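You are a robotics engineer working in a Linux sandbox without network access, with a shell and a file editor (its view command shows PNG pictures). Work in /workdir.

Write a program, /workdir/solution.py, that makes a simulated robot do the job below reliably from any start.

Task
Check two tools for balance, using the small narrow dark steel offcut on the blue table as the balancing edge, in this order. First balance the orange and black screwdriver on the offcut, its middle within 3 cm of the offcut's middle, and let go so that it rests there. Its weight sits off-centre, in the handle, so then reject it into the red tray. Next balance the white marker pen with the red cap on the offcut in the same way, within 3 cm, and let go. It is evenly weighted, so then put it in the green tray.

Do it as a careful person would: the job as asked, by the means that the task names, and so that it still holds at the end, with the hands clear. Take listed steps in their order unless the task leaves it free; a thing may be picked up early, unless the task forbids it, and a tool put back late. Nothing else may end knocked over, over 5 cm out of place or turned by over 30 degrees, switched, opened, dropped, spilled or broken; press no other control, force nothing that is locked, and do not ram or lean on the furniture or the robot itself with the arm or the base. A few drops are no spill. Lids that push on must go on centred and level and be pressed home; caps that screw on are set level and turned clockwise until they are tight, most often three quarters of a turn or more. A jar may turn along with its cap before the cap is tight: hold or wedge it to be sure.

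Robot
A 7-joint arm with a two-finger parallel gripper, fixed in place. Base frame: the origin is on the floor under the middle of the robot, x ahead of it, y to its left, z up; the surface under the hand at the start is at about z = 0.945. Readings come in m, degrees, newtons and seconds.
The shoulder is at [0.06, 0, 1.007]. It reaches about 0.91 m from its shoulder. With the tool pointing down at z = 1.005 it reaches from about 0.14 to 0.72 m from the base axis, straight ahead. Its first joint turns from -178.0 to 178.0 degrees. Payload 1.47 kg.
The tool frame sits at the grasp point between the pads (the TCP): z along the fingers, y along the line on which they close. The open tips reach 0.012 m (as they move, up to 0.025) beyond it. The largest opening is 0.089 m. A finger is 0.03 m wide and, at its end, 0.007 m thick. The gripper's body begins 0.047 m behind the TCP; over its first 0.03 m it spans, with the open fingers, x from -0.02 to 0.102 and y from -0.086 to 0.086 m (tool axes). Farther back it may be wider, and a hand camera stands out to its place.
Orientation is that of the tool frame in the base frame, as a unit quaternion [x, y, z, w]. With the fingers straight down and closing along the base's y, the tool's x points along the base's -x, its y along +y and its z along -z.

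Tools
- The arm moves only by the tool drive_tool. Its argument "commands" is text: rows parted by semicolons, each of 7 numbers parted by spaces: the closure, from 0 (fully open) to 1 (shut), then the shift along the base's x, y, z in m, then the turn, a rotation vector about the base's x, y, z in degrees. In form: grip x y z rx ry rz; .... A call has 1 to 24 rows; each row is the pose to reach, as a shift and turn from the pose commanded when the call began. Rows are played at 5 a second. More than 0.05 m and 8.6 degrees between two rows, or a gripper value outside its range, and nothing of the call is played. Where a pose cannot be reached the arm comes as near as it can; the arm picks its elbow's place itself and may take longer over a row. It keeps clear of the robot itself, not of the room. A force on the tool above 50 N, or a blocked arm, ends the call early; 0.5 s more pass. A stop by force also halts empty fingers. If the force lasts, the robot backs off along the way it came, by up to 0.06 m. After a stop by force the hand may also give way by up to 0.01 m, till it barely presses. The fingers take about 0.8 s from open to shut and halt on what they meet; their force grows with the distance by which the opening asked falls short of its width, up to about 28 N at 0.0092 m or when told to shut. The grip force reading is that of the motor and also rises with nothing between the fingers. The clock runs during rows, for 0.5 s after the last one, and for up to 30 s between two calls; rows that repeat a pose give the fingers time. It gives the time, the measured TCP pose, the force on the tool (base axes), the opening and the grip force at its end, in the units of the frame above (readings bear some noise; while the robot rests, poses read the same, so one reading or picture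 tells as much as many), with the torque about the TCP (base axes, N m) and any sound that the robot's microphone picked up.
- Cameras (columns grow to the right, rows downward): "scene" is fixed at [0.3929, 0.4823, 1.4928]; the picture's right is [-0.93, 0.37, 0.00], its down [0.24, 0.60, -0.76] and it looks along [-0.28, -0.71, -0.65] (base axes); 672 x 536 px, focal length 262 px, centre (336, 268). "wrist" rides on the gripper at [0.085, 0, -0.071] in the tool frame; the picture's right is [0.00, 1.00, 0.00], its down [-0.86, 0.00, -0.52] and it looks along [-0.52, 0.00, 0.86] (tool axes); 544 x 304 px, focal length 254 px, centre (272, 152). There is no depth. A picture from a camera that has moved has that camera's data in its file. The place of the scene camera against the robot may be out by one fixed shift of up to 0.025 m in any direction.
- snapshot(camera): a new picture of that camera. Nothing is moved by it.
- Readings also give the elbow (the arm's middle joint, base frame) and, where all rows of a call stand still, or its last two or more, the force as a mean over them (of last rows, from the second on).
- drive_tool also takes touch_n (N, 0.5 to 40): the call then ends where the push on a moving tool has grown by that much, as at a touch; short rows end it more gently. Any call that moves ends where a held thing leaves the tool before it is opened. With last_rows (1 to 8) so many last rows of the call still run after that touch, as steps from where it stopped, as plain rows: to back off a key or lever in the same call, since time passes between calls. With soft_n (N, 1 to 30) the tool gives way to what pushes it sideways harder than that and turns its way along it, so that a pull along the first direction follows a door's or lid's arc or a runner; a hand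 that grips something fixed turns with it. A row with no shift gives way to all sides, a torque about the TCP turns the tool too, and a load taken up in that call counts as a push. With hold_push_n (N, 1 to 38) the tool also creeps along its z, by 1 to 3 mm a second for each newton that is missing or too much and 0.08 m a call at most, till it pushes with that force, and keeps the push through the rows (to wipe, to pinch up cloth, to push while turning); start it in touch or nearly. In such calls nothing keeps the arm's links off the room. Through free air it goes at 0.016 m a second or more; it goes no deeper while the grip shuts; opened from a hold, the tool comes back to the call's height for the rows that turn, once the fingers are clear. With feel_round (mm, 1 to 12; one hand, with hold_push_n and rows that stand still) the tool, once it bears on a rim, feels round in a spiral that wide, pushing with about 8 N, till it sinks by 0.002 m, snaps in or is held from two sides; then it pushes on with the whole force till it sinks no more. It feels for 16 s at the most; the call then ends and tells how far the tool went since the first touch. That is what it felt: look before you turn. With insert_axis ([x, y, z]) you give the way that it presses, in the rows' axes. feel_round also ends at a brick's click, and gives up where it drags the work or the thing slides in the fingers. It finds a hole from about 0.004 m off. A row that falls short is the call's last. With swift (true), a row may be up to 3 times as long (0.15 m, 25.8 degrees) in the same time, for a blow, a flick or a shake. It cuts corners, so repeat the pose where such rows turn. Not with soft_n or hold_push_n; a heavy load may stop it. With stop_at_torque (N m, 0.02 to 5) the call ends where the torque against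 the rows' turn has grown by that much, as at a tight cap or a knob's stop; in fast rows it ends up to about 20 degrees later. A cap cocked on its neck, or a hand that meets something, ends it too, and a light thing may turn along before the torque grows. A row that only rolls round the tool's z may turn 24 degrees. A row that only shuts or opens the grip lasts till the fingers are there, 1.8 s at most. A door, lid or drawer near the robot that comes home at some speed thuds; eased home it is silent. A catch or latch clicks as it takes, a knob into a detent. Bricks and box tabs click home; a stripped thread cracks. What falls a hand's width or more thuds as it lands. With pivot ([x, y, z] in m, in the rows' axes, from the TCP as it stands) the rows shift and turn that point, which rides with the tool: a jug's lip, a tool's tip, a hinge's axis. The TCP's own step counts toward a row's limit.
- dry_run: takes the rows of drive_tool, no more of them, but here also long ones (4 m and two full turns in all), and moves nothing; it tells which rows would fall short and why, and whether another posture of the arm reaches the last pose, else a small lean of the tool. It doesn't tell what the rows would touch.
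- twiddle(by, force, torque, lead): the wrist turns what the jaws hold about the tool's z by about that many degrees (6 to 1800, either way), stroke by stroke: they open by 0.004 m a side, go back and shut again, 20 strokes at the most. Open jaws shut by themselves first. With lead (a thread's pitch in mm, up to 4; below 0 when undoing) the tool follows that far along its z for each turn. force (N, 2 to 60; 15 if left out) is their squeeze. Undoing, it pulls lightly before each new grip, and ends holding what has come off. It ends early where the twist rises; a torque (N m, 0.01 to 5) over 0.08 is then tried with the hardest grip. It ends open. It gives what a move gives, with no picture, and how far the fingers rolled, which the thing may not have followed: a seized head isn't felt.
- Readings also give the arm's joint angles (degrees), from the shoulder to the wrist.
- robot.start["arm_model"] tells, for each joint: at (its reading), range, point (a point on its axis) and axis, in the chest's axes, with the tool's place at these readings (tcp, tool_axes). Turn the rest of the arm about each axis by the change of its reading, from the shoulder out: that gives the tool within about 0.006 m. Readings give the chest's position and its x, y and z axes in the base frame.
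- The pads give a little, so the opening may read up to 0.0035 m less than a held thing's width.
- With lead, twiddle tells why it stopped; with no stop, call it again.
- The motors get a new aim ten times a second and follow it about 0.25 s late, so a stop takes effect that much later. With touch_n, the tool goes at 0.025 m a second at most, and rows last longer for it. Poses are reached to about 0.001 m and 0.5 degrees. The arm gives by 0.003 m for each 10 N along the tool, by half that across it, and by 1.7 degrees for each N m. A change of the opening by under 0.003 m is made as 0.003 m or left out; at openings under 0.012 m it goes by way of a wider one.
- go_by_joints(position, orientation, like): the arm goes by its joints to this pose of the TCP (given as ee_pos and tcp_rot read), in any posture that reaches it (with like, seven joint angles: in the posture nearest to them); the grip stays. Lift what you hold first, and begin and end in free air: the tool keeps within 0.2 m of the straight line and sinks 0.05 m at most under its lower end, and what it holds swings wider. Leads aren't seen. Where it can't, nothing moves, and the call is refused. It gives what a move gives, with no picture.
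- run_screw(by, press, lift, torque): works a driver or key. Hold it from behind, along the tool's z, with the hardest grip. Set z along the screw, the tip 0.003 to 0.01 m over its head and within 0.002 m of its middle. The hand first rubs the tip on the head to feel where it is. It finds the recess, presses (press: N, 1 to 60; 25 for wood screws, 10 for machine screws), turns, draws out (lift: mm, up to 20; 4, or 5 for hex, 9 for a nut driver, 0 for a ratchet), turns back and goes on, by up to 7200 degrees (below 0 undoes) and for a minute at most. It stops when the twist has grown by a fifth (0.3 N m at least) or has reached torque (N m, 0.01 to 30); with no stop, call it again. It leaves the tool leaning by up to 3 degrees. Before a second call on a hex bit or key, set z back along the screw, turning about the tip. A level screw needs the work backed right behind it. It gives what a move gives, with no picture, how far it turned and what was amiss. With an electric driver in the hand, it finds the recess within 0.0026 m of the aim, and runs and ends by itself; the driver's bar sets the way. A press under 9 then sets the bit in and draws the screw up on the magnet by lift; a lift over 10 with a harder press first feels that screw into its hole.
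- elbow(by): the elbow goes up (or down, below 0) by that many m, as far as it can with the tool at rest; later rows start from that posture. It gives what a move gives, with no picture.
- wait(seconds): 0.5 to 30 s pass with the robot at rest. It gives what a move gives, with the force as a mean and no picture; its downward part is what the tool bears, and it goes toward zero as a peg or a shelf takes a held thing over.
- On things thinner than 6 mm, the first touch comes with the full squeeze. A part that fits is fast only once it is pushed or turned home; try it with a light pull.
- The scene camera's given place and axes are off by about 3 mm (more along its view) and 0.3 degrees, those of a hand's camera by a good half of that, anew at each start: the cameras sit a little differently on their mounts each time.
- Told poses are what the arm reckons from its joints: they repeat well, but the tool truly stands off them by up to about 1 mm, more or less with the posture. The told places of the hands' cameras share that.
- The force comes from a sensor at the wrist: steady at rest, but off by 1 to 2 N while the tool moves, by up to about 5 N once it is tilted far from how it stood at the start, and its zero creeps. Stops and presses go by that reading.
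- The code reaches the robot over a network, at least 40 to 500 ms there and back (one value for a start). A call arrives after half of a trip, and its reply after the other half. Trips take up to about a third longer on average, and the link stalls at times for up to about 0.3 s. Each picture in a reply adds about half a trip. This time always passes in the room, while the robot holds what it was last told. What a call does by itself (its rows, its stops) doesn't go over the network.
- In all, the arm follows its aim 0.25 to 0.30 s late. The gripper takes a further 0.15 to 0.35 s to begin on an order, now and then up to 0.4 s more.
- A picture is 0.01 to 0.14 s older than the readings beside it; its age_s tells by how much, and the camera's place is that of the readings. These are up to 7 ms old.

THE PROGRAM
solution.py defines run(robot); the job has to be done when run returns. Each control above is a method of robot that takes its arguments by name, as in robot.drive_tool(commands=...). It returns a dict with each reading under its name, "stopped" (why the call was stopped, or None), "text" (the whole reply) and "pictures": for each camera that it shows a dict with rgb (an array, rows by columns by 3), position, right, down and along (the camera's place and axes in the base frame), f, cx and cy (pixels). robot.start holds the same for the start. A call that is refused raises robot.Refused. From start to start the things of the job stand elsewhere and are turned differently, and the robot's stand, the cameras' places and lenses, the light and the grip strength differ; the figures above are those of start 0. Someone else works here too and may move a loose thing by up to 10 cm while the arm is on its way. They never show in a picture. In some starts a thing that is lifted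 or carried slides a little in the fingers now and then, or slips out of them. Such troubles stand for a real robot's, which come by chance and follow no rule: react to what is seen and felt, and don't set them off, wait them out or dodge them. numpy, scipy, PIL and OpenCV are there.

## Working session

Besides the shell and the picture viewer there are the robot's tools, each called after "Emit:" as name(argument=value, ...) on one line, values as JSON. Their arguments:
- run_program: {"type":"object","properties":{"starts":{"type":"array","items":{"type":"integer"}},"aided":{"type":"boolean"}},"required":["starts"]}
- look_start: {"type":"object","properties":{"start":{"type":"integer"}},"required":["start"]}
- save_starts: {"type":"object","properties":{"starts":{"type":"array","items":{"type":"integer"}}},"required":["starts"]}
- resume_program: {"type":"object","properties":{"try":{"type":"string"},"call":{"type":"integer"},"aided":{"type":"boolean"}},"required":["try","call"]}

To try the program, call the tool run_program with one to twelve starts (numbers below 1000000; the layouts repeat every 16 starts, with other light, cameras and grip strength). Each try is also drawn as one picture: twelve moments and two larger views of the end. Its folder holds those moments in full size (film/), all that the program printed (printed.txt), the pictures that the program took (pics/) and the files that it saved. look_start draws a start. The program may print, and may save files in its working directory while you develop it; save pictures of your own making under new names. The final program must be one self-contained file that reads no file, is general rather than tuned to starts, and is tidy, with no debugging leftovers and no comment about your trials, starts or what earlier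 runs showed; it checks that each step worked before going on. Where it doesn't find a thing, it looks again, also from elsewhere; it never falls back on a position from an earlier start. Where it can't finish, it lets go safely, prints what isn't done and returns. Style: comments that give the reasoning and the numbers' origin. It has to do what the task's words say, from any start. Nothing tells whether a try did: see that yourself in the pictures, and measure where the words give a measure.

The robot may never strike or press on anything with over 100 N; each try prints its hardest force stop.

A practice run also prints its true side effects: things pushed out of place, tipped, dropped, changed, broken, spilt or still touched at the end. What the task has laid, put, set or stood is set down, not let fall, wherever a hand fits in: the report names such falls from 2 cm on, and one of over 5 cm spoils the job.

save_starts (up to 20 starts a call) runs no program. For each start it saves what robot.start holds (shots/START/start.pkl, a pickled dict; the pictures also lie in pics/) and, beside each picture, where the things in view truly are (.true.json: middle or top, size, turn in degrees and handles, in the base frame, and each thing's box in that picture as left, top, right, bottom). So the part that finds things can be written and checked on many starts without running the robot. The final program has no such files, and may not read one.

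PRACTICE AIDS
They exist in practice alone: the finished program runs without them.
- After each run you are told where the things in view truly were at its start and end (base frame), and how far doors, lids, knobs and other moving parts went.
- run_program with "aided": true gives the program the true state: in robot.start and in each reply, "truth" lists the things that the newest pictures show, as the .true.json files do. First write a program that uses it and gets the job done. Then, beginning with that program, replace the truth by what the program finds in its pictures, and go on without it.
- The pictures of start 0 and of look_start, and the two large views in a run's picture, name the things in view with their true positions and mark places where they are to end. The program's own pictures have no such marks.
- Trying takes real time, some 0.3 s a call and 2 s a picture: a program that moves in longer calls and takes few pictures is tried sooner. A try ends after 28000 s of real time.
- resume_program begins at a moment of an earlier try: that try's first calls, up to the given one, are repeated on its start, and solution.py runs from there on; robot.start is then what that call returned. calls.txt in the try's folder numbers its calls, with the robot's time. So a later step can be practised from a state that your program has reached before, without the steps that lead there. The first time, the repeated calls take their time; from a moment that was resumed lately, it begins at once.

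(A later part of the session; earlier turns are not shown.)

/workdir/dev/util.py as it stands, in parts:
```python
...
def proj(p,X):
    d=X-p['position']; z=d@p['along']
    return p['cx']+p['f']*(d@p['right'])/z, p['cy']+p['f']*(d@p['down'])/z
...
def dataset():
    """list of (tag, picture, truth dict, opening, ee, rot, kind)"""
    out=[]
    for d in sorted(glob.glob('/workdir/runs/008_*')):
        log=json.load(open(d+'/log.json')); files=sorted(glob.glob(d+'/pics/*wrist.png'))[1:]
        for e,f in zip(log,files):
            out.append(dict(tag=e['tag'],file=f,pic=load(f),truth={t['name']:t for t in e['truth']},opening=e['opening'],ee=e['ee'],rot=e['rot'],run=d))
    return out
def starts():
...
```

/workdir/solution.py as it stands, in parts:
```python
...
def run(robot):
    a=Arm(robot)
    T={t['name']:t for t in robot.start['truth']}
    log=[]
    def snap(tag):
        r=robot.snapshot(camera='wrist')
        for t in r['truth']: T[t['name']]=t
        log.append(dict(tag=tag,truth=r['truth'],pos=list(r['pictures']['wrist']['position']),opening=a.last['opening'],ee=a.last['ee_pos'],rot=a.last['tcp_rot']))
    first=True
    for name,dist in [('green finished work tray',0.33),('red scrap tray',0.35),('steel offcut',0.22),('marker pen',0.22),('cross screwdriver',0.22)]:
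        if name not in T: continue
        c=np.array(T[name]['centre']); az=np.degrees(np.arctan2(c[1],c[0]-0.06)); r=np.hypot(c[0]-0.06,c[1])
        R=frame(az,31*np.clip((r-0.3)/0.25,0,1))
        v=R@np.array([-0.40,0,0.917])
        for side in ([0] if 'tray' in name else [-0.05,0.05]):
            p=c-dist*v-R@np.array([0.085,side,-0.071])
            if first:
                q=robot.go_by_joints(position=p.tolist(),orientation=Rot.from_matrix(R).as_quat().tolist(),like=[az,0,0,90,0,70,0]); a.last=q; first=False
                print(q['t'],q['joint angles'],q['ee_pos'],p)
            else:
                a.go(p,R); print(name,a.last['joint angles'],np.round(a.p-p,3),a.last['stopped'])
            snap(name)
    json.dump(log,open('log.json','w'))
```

View /workdir/pics/m.png

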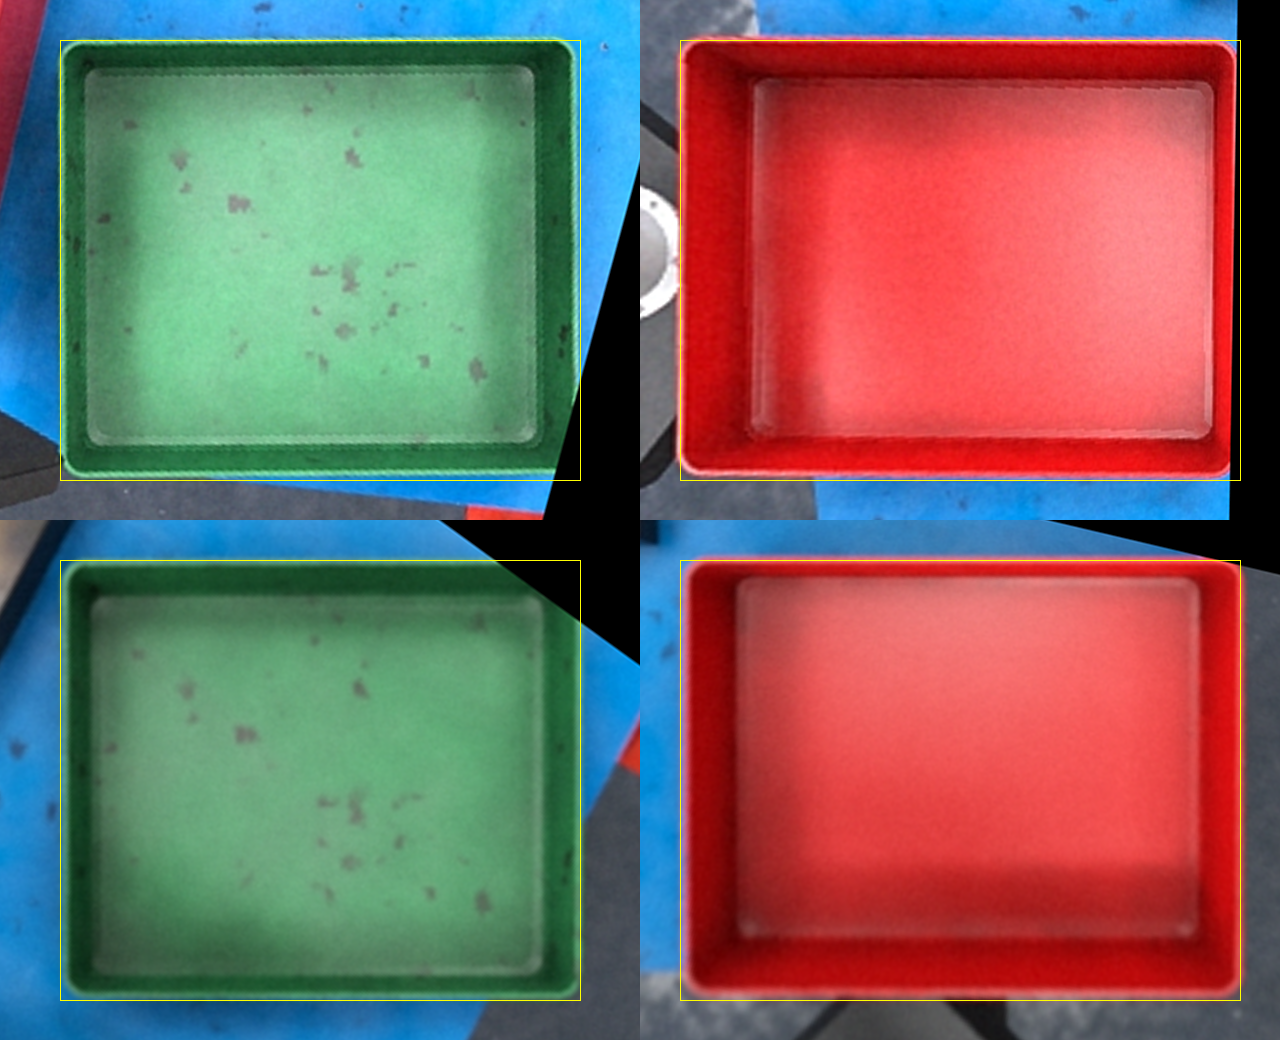

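```bash
cd /workdir; cat > dev/part1.py <<'EOF'
"""Check a screwdriver and a marker pen for balance on a steel offcut, then sort them into trays.

Each of the four steps is one transfer: find the tool and its target, choose a grip that suits
both places, pick, carry, set down by touch, let go, and look whether the tool lies as it should.
A step that did not work is begun again from wherever the tool then lies.

Things are found by fitting their known shapes to colour edges in the pictures. The scene camera
may be 25 mm out, so it only tells where to look; all that is touched is measured by the wrist
camera. Lengths are in m and angles in rad, in the base frame unless said otherwise.
"""
import copy
import itertools
from collections import namedtuple

import cv2
import numpy as np
from scipy.spatial.transform import Rotation

DEG = np.pi / 180
UP = np.array([0.0, 0.0, 1.0])
TABLE_Z = 0.945                          # from the robot's description
SHOULDER = np.array([0.06, 0.0, 1.007])  # likewise
WORK_RADIUS = 1.0                        # the arm's 0.91 m and half a tool: no use looking farther


class Setback(Exception):
    """This attempt at a step cannot go on; the message tells why."""


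def ramp(value, low, high):
    return np.clip((value - low) / (high - low), 0.0, 1.0)


def wrap(angle):
    return (angle + np.pi) % (2 * np.pi) - np.pi


def unit(v):
    return v / (np.linalg.norm(v, axis=-1, keepdims=True) + 1e-12)


def direction(yaw, pitch=0.0):
    flat = np.cos(pitch)
    return np.stack(np.broadcast_arrays(flat * np.cos(yaw), flat * np.sin(yaw), np.sin(pitch)), -1)


def turn(axis, angle):
    """Rotation matrix, or a stack of them for an array of angles."""
    return Rotation.from_rotvec(np.multiply.outer(angle, axis)).as_matrix()


def disc(cells):
    return cv2.getStructuringElement(cv2.MORPH_ELLIPSE, (cells, cells))


# ---------------------------------------------------------------------------------------------
# The hand's shape, in the tool frame
# ---------------------------------------------------------------------------------------------

FULL_OPENING = 0.0887
FINGER_HALF_WIDTH = 0.016
CAMERA_AT = np.array([0.085, 0.0, -0.071])
CAMERA_LEAN = 31 * DEG  # between the camera's view and the fingers
# (distance from the tip, thickness outward of the pad), measured by touch against a fixed edge.
FINGER_OUTLINE = np.array([(0.0, 0.0075), (0.005, 0.0075), (0.006, 0.015), (0.040, 0.015),
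                           (0.060, 0.034), (0.070, 0.050), (0.082, 0.051)])


def tip_reach(opening):
    """How far the tips stand beyond the TCP: the fingers swing on links. Measured by touch."""
    return np.interp(opening, [0.0, 0.018, 0.027, 0.036, 0.044, 0.053, 0.071, FULL_OPENING],
                     [0.0243, 0.0249, 0.0247, 0.0241, 0.0231, 0.0219, 0.018, 0.0116])


def finger_slices(opening, heights):
    """Corners of both fingers' cross sections at these distances from the tips: (2, n, 4, 3)."""
    thickness = np.interp(heights, *FINGER_OUTLINE.T)
    return np.array([[[(x, side * (opening / 2 + y), tip_reach(opening) - h)
                       for x in (-FINGER_HALF_WIDTH, FINGER_HALF_WIDTH) for y in (0.0, t)]
                      for h, t in zip(heights, thickness)] for side in (-1, 1)])


# ---------------------------------------------------------------------------------------------
# Pictures
# ---------------------------------------------------------------------------------------------

BLUE, NOT_BLUE, GREY, WHITE, ORANGE, RED, GREEN = range(7)


def colour_maps(rgb):
    """For each colour, how well each pixel fits it (0 to 1).

    The ramps lie in the gaps between the things' colours as sampled under varied light. Shares of
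    the pixel's own brightness, or of the table's, stand in for the unknown exposure.
    """
    r, g, b = cv2.GaussianBlur(rgb.astype(np.float32), (0, 0), 0.6).transpose(2, 0, 1)
    top = np.maximum(np.maximum(r, g), b) + 1.0
    least = np.minimum(np.minimum(r, g), b)
    table = (b - r > 0.5 * top) & (g > 0.5 * top) & (top > 110)
    level = np.median(b[table]) if table.sum() > 2000 else 225.0
    red_green, green_blue = (r - g) / top, (g - b) / top
    blue = ramp((b - r) / level, 0.17, 0.47) * ramp(-green_blue, 0.05, 0.15)
    yellowish = ramp(green_blue, 0.07, 0.13)
    white = ramp(least / level, 0.55, 0.80) * ramp(least / top, 0.6, 0.8)
    orange = (yellowish * ramp(-green_blue, -0.55, -0.40) * ramp((r - b) / top, 0.15, 0.27)
              * ramp(top / level, 0.40, 0.60))
    red = ramp(red_green, 0.15, 0.35) * (1 - yellowish) * ramp(top, 35, 65)
    green = ramp(-red_green, 0.10, 0.22) * ramp(green_blue, -0.15, 0.0) * ramp(top, 20, 40)
    bright = ramp(top / level, 0.85, 1.05)
    grey = np.clip(1 - blue - np.maximum.reduce([bright, orange, red, green]), 0, 1)
    maps = [blue, 1 - blue, grey, white, orange, red, green]
    return np.stack([cv2.GaussianBlur(m.astype(np.float32), (0, 0), 0.9) for m in maps])


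class View:
    """One picture as colour maps. What is hidden or outside the picture reads as NaN."""

    def __init__(self, picture):
        self.eye = np.array(picture["position"], float)
        self.axes = np.array([picture[k] for k in ("right", "down", "along")], float)
        self.focal = picture["f"]
        # The maps get a rim of one pixel, and a pixel's own middle lies half a pixel in.
        self.centre = np.array([picture["cx"], picture["cy"]]) + 0.5
        self.maps = np.pad(colour_maps(np.asarray(picture["rgb"])), ((0, 0), (1, 1), (1, 1)),
                           constant_values=np.nan)

    def pixels(self, points):
        local = (points - self.eye) @ self.axes.T
        return self.centre + self.focal * local[..., :2] / np.maximum(local[..., 2:], 1e-3)

    def sample(self, points, colour):
        """The colour's map (one colour, or one a column) at an (n, m, 3) array of points."""
        _, rows, columns = self.maps.shape
        at = self.pixels(points)
        x = np.clip(at[..., 0], 0, columns - 1).astype(np.float32)
        y = (np.clip(at[..., 1], 0, rows - 1) + rows * colour).astype(np.float32)
        return cv2.remap(self.maps.reshape(-1, columns), x, y, cv2.INTER_LINEAR,
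                         borderMode=cv2.BORDER_REPLICATE)

    def without(self, pieces, margin=3):
        """This view with convex bodies (arrays of corners) and a margin in pixels blanked out."""
        mask = np.zeros(self.maps.shape[1:], np.uint8)
        for corners in pieces:
            if ((corners - self.eye) @ self.axes[2]).min() > 0.01:
                hull = cv2.convexHull(np.round(self.pixels(corners)).astype(np.int32))
                cv2.fillConvexPoly(mask, hull, 1)
        other = copy.copy(self)
        other.maps = np.where(cv2.dilate(mask, disc(2 * margin + 1)) > 0, np.float32("nan"), self.maps)
        return other


def level_grid(centre, radius, spacing, z):
    """A square of level points; rows run along y and columns along x."""
    steps = np.arange(-radius, radius + spacing / 2, spacing)
    x, y = np.meshgrid(centre[0] + steps, centre[1] + steps)
    return np.stack([x, y, np.full_like(x, z)], -1)


# ---------------------------------------------------------------------------------------------
# The things. A pose is (x, y, z, yaw, pitch) of a thing's middle and its long axis.
# Each thing gives its colour edges as seen from an eye: points, outward directions, colours.
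# ---------------------------------------------------------------------------------------------

Grip = namedtuple("Grip", "at width cost")  # place along the axis, the tool's width there, dislike


class Tool:
    """A tool that is round about its axis. Places on the axis count from its middle."""

    blur = 0.005    # how far off a first guess may be; about half the thinner tool's radius
    yaws = np.arange(0, 360, 10) * DEG

    def __init__(self, name, profile, bands, key, rest, grips, bearing):
        self.name, self.grips, self.bearing = name, grips, bearing
        self.profile = np.array(profile)
        self.key_colour, self.key_at = key
        self.rest_height, self.rest_pitch = rest
        # Rows of: place on the axis, angle round it from the side facing the eye, outward
        # direction along the axis (0 on the outline, where it is across), colour inside.
        rows = []
        for start, end, colour, count, borders in bands:
            for s in np.linspace(start, end, 2 * count + 1)[1::2]:
                rows += [(s, side * 90 * DEG, 0, colour) for side in (-1, 1)]
            for sign in borders:
                rows += [(end if sign > 0 else start, a * DEG, sign, colour) for a in (-45, -15, 15, 45)]
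        self.at, self.round, self.outward, colours = np.array(rows).T
        self.colours = colours.astype(int)
        self.depths = np.where(self.outward == 0, self.radius(self.at), 0.005)

    def radius(self, s):
        return np.interp(s, *self.profile.T)

    def resting(self, x, y, yaw, surface=TABLE_Z):
        return np.stack(np.broadcast_arrays(x, y, surface + self.rest_height, yaw, self.rest_pitch), -1)

    def edges(self, poses, eye):
        axis = direction(poses[:, 3], poses[:, 4])[:, None]
        middle = poses[:, None, :3]
        side = unit(np.cross(axis, eye - middle))
        radial = np.cos(self.round)[:, None] * np.cross(side, axis) + np.sin(self.round)[:, None] * side
        points = middle + self.at[:, None] * axis + self.radius(self.at)[:, None] * radial
        return points, np.where(self.outward[:, None] == 0, radial, self.outward[:, None] * axis)

    def pieces(self, pose):
        """Convex bodies that together cover it."""
        axis = direction(pose[3], pose[4])
        ring = turn(axis, np.arange(12) * 30 * DEG) @ direction(pose[3] + np.pi / 2)
        rings = [pose[:3] + s * axis + (r + 0.001) * ring for s, r in self.profile]
        return [np.vstack(pair) for pair in zip(rings, rings[1:])]


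class Box:
    """The offcut or a tray: upright sides, flat on the table."""

    yaws = np.arange(0, 180, 10) * DEG
    key_at = 0.0

    def __init__(self, name, size, colour, blur, floor):
        self.name, self.key_colour, self.blur = name, colour, blur
        self.half = np.array(size) / 2
        self.rest_height = self.half[2]
        self.top = TABLE_Z + size[2]
        self.surface = TABLE_Z + floor  # where a tool comes to lie on or in it
        length, width, _ = self.half
        rows = [(t * length, s * width, 0, s) for s in (-1, 1) for t in np.linspace(-0.85, 0.85, 12)]
        rows += [(s * length, t * width, s, 0) for s in (-1, 1)
                 for t in np.linspace(-0.7, 0.7, max(4, round(12 * width / length)))]
        self.outline, self.normals = np.hsplit(np.array(rows), 2)
        self.colours = np.full(len(rows), colour)
        self.depths = np.full(len(rows), width)

    def resting(self, x, y, yaw, surface=TABLE_Z):
        return np.stack(np.broadcast_arrays(x, y, surface + self.rest_height, yaw, 0.0), -1)

    def edges(self, poses, eye):
        plane = np.stack([direction(poses[:, 3]), direction(poses[:, 3] + np.pi / 2)], 1)
        points, outward = poses[:, None, :3] + self.outline @ plane, self.normals @ plane
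        # A side that faces the eye shows its lower edge against the table, any other its upper.
        facing = ((eye - points) * outward).sum(-1) > 0
        points[..., 2] += np.where(facing, -self.half[2], self.half[2])
        return points, outward

    def pieces(self, pose):
        corners = np.array(list(itertools.product((-1, 1), repeat=3))) * self.half
        return [pose[:3] + corners @ turn(UP, pose[3]).T]

    def outside(self, pose, points):
        """Level distance of points from its outline, below zero within it."""
        beyond = np.abs((points - pose[:3]) @ turn(UP, pose[3]))[..., :2] - self.half[:2]
        return np.linalg.norm(np.maximum(beyond, 0), axis=-1) + np.minimum(beyond.max(-1), 0)


# Profiles (place, radius) and bands (from, to, colour, outline points, sharp ends) are measured in
# rectified close-ups. "bearing" is the stretch of the axis that must be over the offcut.
SCREWDRIVER = Tool(
    "screwdriver",
    profile=[(-0.102, 0.006), (-0.099, 0.012), (-0.092, 0.0162), (-0.06, 0.016), (-0.045, 0.0153),
             (-0.024, 0.0122), (-0.01, 0.013), (-0.004, 0.0115), (0.0, 0.0026), (0.102, 0.0026)],
    bands=[(-0.096, -0.0845, ORANGE, 4, [1]), (-0.0845, -0.0245, GREY, 7, [-1, 1]),
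           (-0.0245, -0.004, ORANGE, 5, [-1]), (0.01, 0.098, NOT_BLUE, 4, [])],
    key=(ORANGE, -0.013), rest=(0.0128, -2.8 * DEG),
    # The handle is the steadier grip; the shaft lets the fingers into gaps 14 mm narrower a side.
    grips=[Grip(-0.047, 0.0335, 0.0), Grip(0.022, 0.0052, 2.5)],
    # It stands on its collar (-0.009), and its weight acts less than 0.03 m behind its middle.
    bearing=(-0.030, -0.007))
MARKER = Tool(
    "marker pen",
    profile=[(-0.0675, 0.0083), (-0.059, 0.0088), (0.019, 0.0088), (0.064, 0.0092), (0.0675, 0.007)],
    bands=[(-0.0675, -0.059, RED, 2, [1]), (-0.059, 0.019, WHITE, 10, [-1, 1]),
           (0.0215, 0.064, RED, 6, [-1])],
    key=(WHITE, -0.02), rest=(0.0088, 0.0),
    # On the barrel, clear of the cap's clip.
    grips=[Grip(-0.002, 0.018, 0.0), Grip(-0.035, 0.018, 1.0)],
    bearing=(-0.004, 0.004))
OFFCUT = Box("offcut", (0.086, 0.030, 0.010), GREY, blur=0.006, floor=0.010)
RED_TRAY = Box("red tray", (0.28, 0.22, 0.06), RED, blur=0.02, floor=0.004)
GREEN_TRAY = Box("green tray", (0.26, 0.22, 0.04), GREEN, blur=0.02, floor=0.004)
TRAYS = (RED_TRAY, GREEN_TRAY)


# ---------------------------------------------------------------------------------------------
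# Fitting things to pictures
# ---------------------------------------------------------------------------------------------

# quality: mean contrast (1 at best) of the edges in sight; seen: the share of edges in sight.
Fit = namedtuple("Fit", "pose quality seen")
ON_THE_SURFACE = np.array([1, 1, 0, 1, 0])  # frees x, y and yaw, and keeps z and pitch
ANY_WAY = np.ones(5)


def contrast(thing, poses, views, blur=0.0):
    """For each pose: the thing's colours just inside its edges less those just outside; and the
    share of edges in sight. Edges are probed at least two pixels to each side."""
    total, seen = 0.0, 0.0
    for view in views:
        points, outward = thing.edges(poses, view.eye)
        pixel = np.linalg.norm(points - view.eye, axis=-1, keepdims=True) / view.focal
        step = np.maximum(blur, 2 * pixel)
        inside = view.sample(points - np.minimum(step, thing.depths[:, None]) * outward, thing.colours)
        difference = inside - view.sample(points + step * outward, thing.colours)
        total = total + np.nansum(difference, 1)
        seen = seen + np.isfinite(difference).sum(1)
    count = len(views) * len(thing.colours)
    return total / count, seen / count


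def refine(thing, views, pose, free=ON_THE_SURFACE, scale=1.0):
    """Climb to the best pose nearby by the cross-entropy method. A faint pull toward the given
    pose holds whatever the pictures leave open, such as the length of a tray seen in part."""
    spread = scale * free * np.array([thing.blur] * 3 + [5 * DEG, 4 * DEG])
    draws = np.random.default_rng(0).standard_normal((16, 160, 5))
    mean, covariance = np.zeros(5), np.eye(5)
    for k, draw in enumerate(draws):
        steps = mean + draw @ np.linalg.cholesky(covariance + 1e-6 * np.eye(5)).T
        score, _ = contrast(thing, pose + steps * spread, views, thing.blur * 0.65 ** k)
        best = steps[np.argsort(0.004 * ((steps * free) ** 2).sum(1) - score)[:24]]
        covariance = 0.25 * covariance + 0.75 * (best - mean).T @ (best - mean) / len(best)
        mean = best.mean(0)
    pose = pose + mean * spread
    score, seen = contrast(thing, pose[None], views)
    return Fit(pose, score[0] / max(seen[0], 1e-6), seen[0])


def guesses(thing, view, centre, radius, count):
    """The best few distinct rough poses in one view, tried wherever the key colour shows."""
    grid = level_grid(centre, radius, thing.blur, TABLE_Z + thing.rest_height)
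    wanted = view.sample(grid, thing.key_colour) > 0.5
    wanted &= np.linalg.norm(grid[..., :2], axis=-1) < WORK_RADIUS
    if thing is OFFCUT:  # grey is everywhere, so ask for table round it (75 mm square) as well
        wanted &= cv2.blur(np.nan_to_num(view.sample(grid, BLUE)), (13, 13)) > 0.25
    if not wanted.any():
        return []
    middles = grid[wanted][:, None] - thing.key_at * direction(thing.yaws)
    poses = thing.resting(middles[..., 0], middles[..., 1], thing.yaws).reshape(-1, 5)
    scores = np.concatenate([contrast(thing, part, [view], thing.blur)[0]
                             for part in np.array_split(poses, len(poses) // 4000 + 1)])
    found = []
    while len(found) < count and scores.max() > 0.1:
        found.append(poses[scores.argmax()])
        scores[np.linalg.norm(poses[:, :2] - found[-1][:2], axis=1) < 6 * thing.blur] = 0
    return found


def search(thing, views, centre=(0.0, 0.0), radius=WORK_RADIUS):
    """The best fit of the thing within a square, or None. With two views a tool's height and
    slope are found too, since it may lie on the offcut, in a tray or on the fixture."""
    fits = []
    for view in views:
        for pose in guesses(thing, view, centre, radius, 3):
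            if isinstance(thing, Tool) and len(views) > 1:
                sight = (view.eye - pose[:3]) / (view.eye[2] - pose[2])
                raised = pose + np.outer(np.arange(0, 0.06, 0.005), [*sight, 0, 0])
                pose = raised[contrast(thing, raised, views, thing.blur)[0].argmax()]
                fits.append(refine(thing, views, pose, ANY_WAY))
            else:
                fits.append(refine(thing, views, pose))
    return max(fits, key=lambda fit: fit.quality * fit.seen, default=None)
EOF
cat > dev/test1.py <<'EOF'
import sys,time; sys.path.insert(0,'/workdir/dev')
from util import *
from part1 import *
N={'cross screwdriver':SCREWDRIVER,'marker pen':MARKER,'steel offcut':OFFCUT,'red scrap tray':RED_TRAY,'green finished work tray':GREEN_TRAY}
def wv(e):
    R=Rotation.from_quat(e['rot']).as_matrix()
    sl=finger_slices(e['opening'],FINGER_OUTLINE[:,0])
    pcs=[np.array(e['ee'])+f[i:i+2].reshape(-1,3)@R.T for f in sl for i in range(len(f)-1)]
    return View(e['pic']).without(pcs,5)
def err(th,f,t):
    d=f.pose[:3]-t['centre']; y=t['yaw']*DEG
    dy=wrap(f.pose[3]-y) if isinstance(th,Tool) else wrap(2*(f.pose[3]-y))/2
    return [d@direction(y)*1e3,d@direction(y+np.pi/2)*1e3,(f.pose[2]-TABLE_Z)*1e3,dy/DEG,f.pose[4]/DEG,f.quality,f.seen]
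if __name__=='__main__':
    np.set_printoptions(precision=2,suppress=True,linewidth=150)
    D=dataset()
    for name,th in N.items():
        E=[];t0=time.time()
        for run in sorted({e['run'] for e in D}):
            es=[e for e in D if e['run']==run and e['tag']==name]
            f=search(th,[wv(e) for e in es],es[-1]['truth'][name]['centre'],0.25)
            E.append(err(th,f,es[-1]['truth'][name]))
        E=np.array(E); print(name,'%.1fs'%((time.time()-t0)/len(E)),'\n mean',E.mean(0),'\n std ',E.std(0),'\n min ',E.min(0),'\n max ',E.max(0))
    for name,th in N.items():
        out=[];t0=time.time()
        for s in starts():
            f=search(th,[View(s['start']['pictures']['scene'])])
            out.append('%d:%s'%(s['n'],'none' if f is None else '%.0f/%.2f'%(1e3*np.linalg.norm(f.pose[:2]-s['truth'][name]['centre'][:2]),f.quality*f.seen)))
        print(name,'%.1fs'%((time.time()-t0)/len(out)),' '.join(out))
EOF
python3 dev/test1.py
```

```text
cross screwdriver 0.4s 
 mean [-1.74 -0.22 12.2  -0.42 -3.27  0.8   0.99] 
 std  [1.27 0.86 2.07 0.14 0.52 0.03 0.01] 
 min  [-4.4  -1.55  9.39 -0.74 -4.04  0.74  0.98] 
 max  [ 0.31  1.21 17.33 -0.14 -2.48  0.84  1.  ]
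marker pen 0.4s 
 mean [-1.35  0.87  9.09 -0.47  0.14  0.91  1.  ] 
 std  [1.32 0.67 1.99 0.1  0.34 0.01 0.  ] 
 min  [-4.19 -0.27  6.35 -0.58 -0.43  0.89  1.  ] 
 max  [ 0.27  2.37 13.7  -0.22  0.84  0.93  1.  ]
steel offcut 0.2s 
 mean [ 0.26 -0.12  5.    0.07  0.    0.83  1.  ] 
 std  [0.93 0.86 0.   0.32 0.   0.1  0.  ] 
 min  [-1.24 -1.04  5.   -0.55  0.    0.6   1.  ] 
 max  [2.62 1.37 5.   0.64 0.   0.93 1.  ]
red scrap tray 0.1s 
 mean [-0.34  0.15 30.   -0.13  0.    0.89  0.93] 
 std  [1.44 1.18 0.   0.22 0.   0.07 0.07] 
 min  [-2.67 -1.96 30.   -0.61  0.    0.72  0.79] 
 max  [ 2.69  2.49 30.    0.32  0.    0.94  1.  ]
green finished work tray 0.1s 
 mean [-0.05 -0.24 20.    0.05  0.    0.9   0.95] 
 std  [0.97 0.91 0.   0.31 0.   0.06 0.03] 
 min  [-1.41 -1.77 20.   -0.35  0.    0.79  0.91] 
 max  [ 2.09  1.22 20.    0.65  0.    0.96  1.  ]
cross screwdriver 0.2s 0:20/0.69 1:19/0.49 2:24/0.52 3:18/0.56 4:9/0.46 5:18/0.64 7:12/0.56 8:15/0.55 9:9/0.50 10:5/0.60 11:21/0.53 12:14/0.53 13:3/0.46 14:11/0.49 15:5/0.58 16:8/0.57 17:5/0.77 18:29/0.51 19:10/0.53
marker pen 3.2s 0:11/0.96 1:24/0.64 2:22/0.73 3:21/0.73 4:9/0.70 5:14/0.92 7:10/0.75 8:22/0.72 9:10/0.70 10:7/0.74 11:24/0.73 12:27/0.65 13:8/0.69 14:7/0.69 15:5/0.75 16:15/0.68 17:3/0.84 18:29/0.71 19:10/0.69
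steel offcut 0.2s 0:17/0.80 1:18/0.80 2:15/0.76 3:131/0.67 4:10/0.69 5:16/0.73 7:9/0.78 8:17/0.84 9:445/0.77 10:5/0.84 11:21/0.77 12:16/0.72 13:6/0.79 14:5/0.73 15:279/0.70 16:124/0.71 17:9/0.80 18:23/0.85 19:121/0.68
red scrap tray 0.1s 0:18/0.78 1:13/0.84 2:7/0.55 3:11/0.57 4:5/0.89 5:17/0.82 7:10/0.82 8:14/0.64 9:10/0.60 10:5/0.93 11:13/0.70 12:4/0.67 13:1/0.76 14:8/0.90 15:4/0.84 16:8/0.68 17:11/0.81 18:17/0.77 19:7/0.74
green finished work tray 0.1s 0:18/0.68 1:7/0.61 2:11/0.48 3:24/0.51 4:1/0.75 5:17/0.65 7:13/0.68 8:9/0.60 9:9/0.58 10:6/0.70 11:15/0.80 12:14/0.52 13:5/0.49 14:8/0.71 15:8/0.61 16:17/0.49 17:13/0.44 18:15/0.63 19:10/0.54
```

```bash
cd /workdir; ls; ls dev; cat dev/part1.py
```

```text
dev
pics
runs
shots
solution.py
start0
head.py
mont.py
part1.py
test1.py
util.py
"""Check a screwdriver and a marker pen for balance on a steel offcut, then sort them into trays.

Each of the four steps is one transfer: find the tool and its target, choose a grip that suits
both places, pick, carry, set down by touch, let go, and look whether the tool lies as it should.
A step that did not work is begun again from wherever the tool then lies.

Things are found by fitting their known shapes to colour edges in the pictures. The scene camera
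may be 25 mm out, so it only tells where to look; all that is touched is measured by the wrist
camera. Lengths are in m and angles in rad, in the base frame unless said otherwise.
"""
import copy
import itertools
from collections import namedtuple

import cv2
import numpy as np
from scipy.spatial.transform import Rotation

DEG = np.pi / 180
UP = np.array([0.0, 0.0, 1.0])
TABLE_Z = 0.945                          # from the robot's description
SHOULDER = np.array([0.06, 0.0, 1.007])  # likewise
WORK_RADIUS = 1.0                        # the arm's 0.91 m and half a tool: no use looking farther


class Setback(Exception):
    """This attempt at a step cannot go on; the message tells why."""


def ramp(value, low, high):
    return np.clip((value - low) / (high - low), 0.0, 1.0)


def wrap(angle):
    return (angle + np.pi) % (2 * np.pi) - np.pi


def unit(v):
    return v / (np.linalg.norm(v, axis=-1, keepdims=True) + 1e-12)


def direction(yaw, pitch=0.0):
    flat = np.cos(pitch)
    return np.stack(np.broadcast_arrays(flat * np.cos(yaw), flat * np.sin(yaw), np.sin(pitch)), -1)


def turn(axis, angle):
    """Rotation matrix, or a stack of them for an array of angles."""
    return Rotation.from_rotvec(np.multiply.outer(angle, axis)).as_matrix()


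def disc(cells):
    return cv2.getStructuringElement(cv2.MORPH_ELLIPSE, (cells, cells))


# ---------------------------------------------------------------------------------------------
# The hand's shape, in the tool frame
# ---------------------------------------------------------------------------------------------

FULL_OPENING = 0.0887
FINGER_HALF_WIDTH = 0.016
CAMERA_AT = np.array([0.085, 0.0, -0.071])
CAMERA_LEAN = 31 * DEG  # between the camera's view and the fingers
# (distance from the tip, thickness outward of the pad), measured by touch against a fixed edge.
FINGER_OUTLINE = np.array([(0.0, 0.0075), (0.005, 0.0075), (0.006, 0.015), (0.040, 0.015),
                           (0.060, 0.034), (0.070, 0.050), (0.082, 0.051)])


def tip_reach(opening):
    """How far the tips stand beyond the TCP: the fingers swing on links. Measured by touch."""
    return np.interp(opening, [0.0, 0.018, 0.027, 0.036, 0.044, 0.053, 0.071, FULL_OPENING],
                     [0.0243, 0.0249, 0.0247, 0.0241, 0.0231, 0.0219, 0.018, 0.0116])


def finger_slices(opening, heights):
    """Corners of both fingers' cross sections at these distances from the tips: (2, n, 4, 3)."""
    thickness = np.interp(heights, *FINGER_OUTLINE.T)
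    return np.array([[[(x, side * (opening / 2 + y), tip_reach(opening) - h)
                       for x in (-FINGER_HALF_WIDTH, FINGER_HALF_WIDTH) for y in (0.0, t)]
                      for h, t in zip(heights, thickness)] for side in (-1, 1)])


# ---------------------------------------------------------------------------------------------
# Pictures
# ---------------------------------------------------------------------------------------------

BLUE, NOT_BLUE, GREY, WHITE, ORANGE, RED, GREEN = range(7)


def colour_maps(rgb):
    """For each colour, how well each pixel fits it (0 to 1).

    The ramps lie in the gaps between the things' colours as sampled under varied light. Shares of
    the pixel's own brightness, or of the table's, stand in for the unknown exposure.
    """
    r, g, b = cv2.GaussianBlur(rgb.astype(np.float32), (0, 0), 0.6).transpose(2, 0, 1)
    top = np.maximum(np.maximum(r, g), b) + 1.0
    least = np.minimum(np.minimum(r, g), b)
    table = (b - r > 0.5 * top) & (g > 0.5 * top) & (top > 110)
    level = np.median(b[table]) if table.sum() > 2000 else 225.0
    red_green, green_blue = (r - g) / top, (g - b) / top
    blue = ramp((b - r) / level, 0.17, 0.47) * ramp(-green_blue, 0.05, 0.15)
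    yellowish = ramp(green_blue, 0.07, 0.13)
    white = ramp(least / level, 0.55, 0.80) * ramp(least / top, 0.6, 0.8)
    orange = (yellowish * ramp(-green_blue, -0.55, -0.40) * ramp((r - b) / top, 0.15, 0.27)
              * ramp(top / level, 0.40, 0.60))
    red = ramp(red_green, 0.15, 0.35) * (1 - yellowish) * ramp(top, 35, 65)
    green = ramp(-red_green, 0.10, 0.22) * ramp(green_blue, -0.15, 0.0) * ramp(top, 20, 40)
    bright = ramp(top / level, 0.85, 1.05)
    grey = np.clip(1 - blue - np.maximum.reduce([bright, orange, red, green]), 0, 1)
    maps = [blue, 1 - blue, grey, white, orange, red, green]
    return np.stack([cv2.GaussianBlur(m.astype(np.float32), (0, 0), 0.9) for m in maps])


class View:
    """One picture as colour maps. What is hidden or outside the picture reads as NaN."""

    def __init__(self, picture):
        self.eye = np.array(picture["position"], float)
        self.axes = np.array([picture[k] for k in ("right", "down", "along")], float)
        self.focal = picture["f"]
        # The maps get a rim of one pixel, and a pixel's own middle lies half a pixel in.
        self.centre = np.array([picture["cx"], picture["cy"]]) + 0.5
        self.maps = np.pad(colour_maps(np.asarray(picture["rgb"])), ((0, 0), (1, 1), (1, 1)),
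                           constant_values=np.nan)

    def pixels(self, points):
        local = (points - self.eye) @ self.axes.T
        return self.centre + self.focal * local[..., :2] / np.maximum(local[..., 2:], 1e-3)

    def sample(self, points, colour):
        """The colour's map (one colour, or one a column) at an (n, m, 3) array of points."""
        _, rows, columns = self.maps.shape
        at = self.pixels(points)
        x = np.clip(at[..., 0], 0, columns - 1).astype(np.float32)
        y = (np.clip(at[..., 1], 0, rows - 1) + rows * colour).astype(np.float32)
        return cv2.remap(self.maps.reshape(-1, columns), x, y, cv2.INTER_LINEAR,
                         borderMode=cv2.BORDER_REPLICATE)

    def without(self, pieces, margin=3):
        """This view with convex bodies (arrays of corners) and a margin in pixels blanked out."""
        mask = np.zeros(self.maps.shape[1:], np.uint8)
        for corners in pieces:
            if ((corners - self.eye) @ self.axes[2]).min() > 0.01:
                hull = cv2.convexHull(np.round(self.pixels(corners)).astype(np.int32))
                cv2.fillConvexPoly(mask, hull, 1)
        other = copy.copy(self)
        other.maps = np.where(cv2.dilate(mask, disc(2 * margin + 1)) > 0, np.float32("nan"), self.maps)
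        return other


def level_grid(centre, radius, spacing, z):
    """A square of level points; rows run along y and columns along x."""
    steps = np.arange(-radius, radius + spacing / 2, spacing)
    x, y = np.meshgrid(centre[0] + steps, centre[1] + steps)
    return np.stack([x, y, np.full_like(x, z)], -1)


# ---------------------------------------------------------------------------------------------
# The things. A pose is (x, y, z, yaw, pitch) of a thing's middle and its long axis.
# Each thing gives its colour edges as seen from an eye: points, outward directions, colours.
# ---------------------------------------------------------------------------------------------

Grip = namedtuple("Grip", "at width cost")  # place along the axis, the tool's width there, dislike


class Tool:
    """A tool that is round about its axis. Places on the axis count from its middle."""

    blur = 0.005    # how far off a first guess may be; about half the thinner tool's radius
    yaws = np.arange(0, 360, 10) * DEG

    def __init__(self, name, profile, bands, key, rest, grips, bearing):
        self.name, self.grips, self.bearing = name, grips, bearing
        self.profile = np.array(profile)
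        self.key_colour, self.key_at = key
        self.rest_height, self.rest_pitch = rest
        # Rows of: place on the axis, angle round it from the side facing the eye, outward
        # direction along the axis (0 on the outline, where it is across), colour inside.
        rows = []
        for start, end, colour, count, borders in bands:
            for s in np.linspace(start, end, 2 * count + 1)[1::2]:
                rows += [(s, side * 90 * DEG, 0, colour) for side in (-1, 1)]
            for sign in borders:
                rows += [(end if sign > 0 else start, a * DEG, sign, colour) for a in (-45, -15, 15, 45)]
        self.at, self.round, self.outward, colours = np.array(rows).T
        self.colours = colours.astype(int)
        self.depths = np.where(self.outward == 0, self.radius(self.at), 0.005)

    def radius(self, s):
        return np.interp(s, *self.profile.T)

    def resting(self, x, y, yaw, surface=TABLE_Z):
        return np.stack(np.broadcast_arrays(x, y, surface + self.rest_height, yaw, self.rest_pitch), -1)

    def edges(self, poses, eye):
        axis = direction(poses[:, 3], poses[:, 4])[:, None]
        middle = poses[:, None, :3]
        side = unit(np.cross(axis, eye - middle))
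        radial = np.cos(self.round)[:, None] * np.cross(side, axis) + np.sin(self.round)[:, None] * side
        points = middle + self.at[:, None] * axis + self.radius(self.at)[:, None] * radial
        return points, np.where(self.outward[:, None] == 0, radial, self.outward[:, None] * axis)

    def pieces(self, pose):
        """Convex bodies that together cover it."""
        axis = direction(pose[3], pose[4])
        ring = turn(axis, np.arange(12) * 30 * DEG) @ direction(pose[3] + np.pi / 2)
        rings = [pose[:3] + s * axis + (r + 0.001) * ring for s, r in self.profile]
        return [np.vstack(pair) for pair in zip(rings, rings[1:])]


class Box:
    """The offcut or a tray: upright sides, flat on the table."""

    yaws = np.arange(0, 180, 10) * DEG
    key_at = 0.0

    def __init__(self, name, size, colour, blur, floor):
        self.name, self.key_colour, self.blur = name, colour, blur
        self.half = np.array(size) / 2
        self.rest_height = self.half[2]
        self.top = TABLE_Z + size[2]
        self.surface = TABLE_Z + floor  # where a tool comes to lie on or in it
        length, width, _ = self.half
        rows = [(t * length, s * width, 0, s) for s in (-1, 1) for t in np.linspace(-0.85, 0.85, 12)]
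        rows += [(s * length, t * width, s, 0) for s in (-1, 1)
                 for t in np.linspace(-0.7, 0.7, max(4, round(12 * width / length)))]
        self.outline, self.normals = np.hsplit(np.array(rows), 2)
        self.colours = np.full(len(rows), colour)
        self.depths = np.full(len(rows), width)

    def resting(self, x, y, yaw, surface=TABLE_Z):
        return np.stack(np.broadcast_arrays(x, y, surface + self.rest_height, yaw, 0.0), -1)

    def edges(self, poses, eye):
        plane = np.stack([direction(poses[:, 3]), direction(poses[:, 3] + np.pi / 2)], 1)
        points, outward = poses[:, None, :3] + self.outline @ plane, self.normals @ plane
        # A side that faces the eye shows its lower edge against the table, any other its upper.
        facing = ((eye - points) * outward).sum(-1) > 0
        points[..., 2] += np.where(facing, -self.half[2], self.half[2])
        return points, outward

    def pieces(self, pose):
        corners = np.array(list(itertools.product((-1, 1), repeat=3))) * self.half
        return [pose[:3] + corners @ turn(UP, pose[3]).T]

    def outside(self, pose, points):
        """Level distance of points from its outline, below zero within it."""
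        beyond = np.abs((points - pose[:3]) @ turn(UP, pose[3]))[..., :2] - self.half[:2]
        return np.linalg.norm(np.maximum(beyond, 0), axis=-1) + np.minimum(beyond.max(-1), 0)


# Profiles (place, radius) and bands (from, to, colour, outline points, sharp ends) are measured in
# rectified close-ups. "bearing" is the stretch of the axis that must be over the offcut.
SCREWDRIVER = Tool(
    "screwdriver",
    profile=[(-0.102, 0.006), (-0.099, 0.012), (-0.092, 0.0162), (-0.06, 0.016), (-0.045, 0.0153),
             (-0.024, 0.0122), (-0.01, 0.013), (-0.004, 0.0115), (0.0, 0.0026), (0.102, 0.0026)],
    bands=[(-0.096, -0.0845, ORANGE, 4, [1]), (-0.0845, -0.0245, GREY, 7, [-1, 1]),
           (-0.0245, -0.004, ORANGE, 5, [-1]), (0.01, 0.098, NOT_BLUE, 4, [])],
    key=(ORANGE, -0.013), rest=(0.0128, -2.8 * DEG),
    # The handle is the steadier grip; the shaft lets the fingers into gaps 14 mm narrower a side.
    grips=[Grip(-0.047, 0.0335, 0.0), Grip(0.022, 0.0052, 2.5)],
    # It stands on its collar (-0.009), and its weight acts less than 0.03 m behind its middle.
    bearing=(-0.030, -0.007))
MARKER = Tool(
    "marker pen",
    profile=[(-0.0675, 0.0083), (-0.059, 0.0088), (0.019, 0.0088), (0.064, 0.0092), (0.0675, 0.007)],
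    bands=[(-0.0675, -0.059, RED, 2, [1]), (-0.059, 0.019, WHITE, 10, [-1, 1]),
           (0.0215, 0.064, RED, 6, [-1])],
    key=(WHITE, -0.02), rest=(0.0088, 0.0),
    # On the barrel, clear of the cap's clip.
    grips=[Grip(-0.002, 0.018, 0.0), Grip(-0.035, 0.018, 1.0)],
    bearing=(-0.004, 0.004))
OFFCUT = Box("offcut", (0.086, 0.030, 0.010), GREY, blur=0.006, floor=0.010)
RED_TRAY = Box("red tray", (0.28, 0.22, 0.06), RED, blur=0.02, floor=0.004)
GREEN_TRAY = Box("green tray", (0.26, 0.22, 0.04), GREEN, blur=0.02, floor=0.004)
TRAYS = (RED_TRAY, GREEN_TRAY)


# ---------------------------------------------------------------------------------------------
# Fitting things to pictures
# ---------------------------------------------------------------------------------------------

# quality: mean contrast (1 at best) of the edges in sight; seen: the share of edges in sight.
Fit = namedtuple("Fit", "pose quality seen")
ON_THE_SURFACE = np.array([1, 1, 0, 1, 0])  # frees x, y and yaw, and keeps z and pitch
ANY_WAY = np.ones(5)


def contrast(thing, poses, views, blur=0.0):
    """For each pose: the thing's colours just inside its edges less those just outside; and the
    share of edges in sight. Edges are probed at least two pixels to each side."""
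    total, seen = 0.0, 0.0
    for view in views:
        points, outward = thing.edges(poses, view.eye)
        pixel = np.linalg.norm(points - view.eye, axis=-1, keepdims=True) / view.focal
        step = np.maximum(blur, 2 * pixel)
        inside = view.sample(points - np.minimum(step, thing.depths[:, None]) * outward, thing.colours)
        difference = inside - view.sample(points + step * outward, thing.colours)
        total = total + np.nansum(difference, 1)
        seen = seen + np.isfinite(difference).sum(1)
    count = len(views) * len(thing.colours)
    return total / count, seen / count


def refine(thing, views, pose, free=ON_THE_SURFACE, scale=1.0):
    """Climb to the best pose nearby by the cross-entropy method. A faint pull toward the given
    pose holds whatever the pictures leave open, such as the length of a tray seen in part."""
    spread = scale * free * np.array([thing.blur] * 3 + [5 * DEG, 4 * DEG])
    draws = np.random.default_rng(0).standard_normal((16, 160, 5))
    mean, covariance = np.zeros(5), np.eye(5)
    for k, draw in enumerate(draws):
        steps = mean + draw @ np.linalg.cholesky(covariance + 1e-6 * np.eye(5)).T
        score, _ = contrast(thing, pose + steps * spread, views, thing.blur * 0.65 ** k)
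        best = steps[np.argsort(0.004 * ((steps * free) ** 2).sum(1) - score)[:24]]
        covariance = 0.25 * covariance + 0.75 * (best - mean).T @ (best - mean) / len(best)
        mean = best.mean(0)
    pose = pose + mean * spread
    score, seen = contrast(thing, pose[None], views)
    return Fit(pose, score[0] / max(seen[0], 1e-6), seen[0])


def guesses(thing, view, centre, radius, count):
    """The best few distinct rough poses in one view, tried wherever the key colour shows."""
    grid = level_grid(centre, radius, thing.blur, TABLE_Z + thing.rest_height)
    wanted = view.sample(grid, thing.key_colour) > 0.5
    wanted &= np.linalg.norm(grid[..., :2], axis=-1) < WORK_RADIUS
    if thing is OFFCUT:  # grey is everywhere, so ask for table round it (75 mm square) as well
        wanted &= cv2.blur(np.nan_to_num(view.sample(grid, BLUE)), (13, 13)) > 0.25
    if not wanted.any():
        return []
    middles = grid[wanted][:, None] - thing.key_at * direction(thing.yaws)
    poses = thing.resting(middles[..., 0], middles[..., 1], thing.yaws).reshape(-1, 5)
    scores = np.concatenate([contrast(thing, part, [view], thing.blur)[0]
                             for part in np.array_split(poses, len(poses) // 4000 + 1)])
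    found = []
    while len(found) < count and scores.max() > 0.1:
        found.append(poses[scores.argmax()])
        scores[np.linalg.norm(poses[:, :2] - found[-1][:2], axis=1) < 6 * thing.blur] = 0
    return found


def search(thing, views, centre=(0.0, 0.0), radius=WORK_RADIUS):
    """The best fit of the thing within a square, or None. With two views a tool's height and
    slope are found too, since it may lie on the offcut, in a tray or on the fixture."""
    fits = []
    for view in views:
        for pose in guesses(thing, view, centre, radius, 3):
            if isinstance(thing, Tool) and len(views) > 1:
                sight = (view.eye - pose[:3]) / (view.eye[2] - pose[2])
                raised = pose + np.outer(np.arange(0, 0.06, 0.005), [*sight, 0, 0])
                pose = raised[contrast(thing, raised, views, thing.blur)[0].argmax()]
                fits.append(refine(thing, views, pose, ANY_WAY))
            else:
                fits.append(refine(thing, views, pose))
    return max(fits, key=lambda fit: fit.quality * fit.seen, default=None)
```

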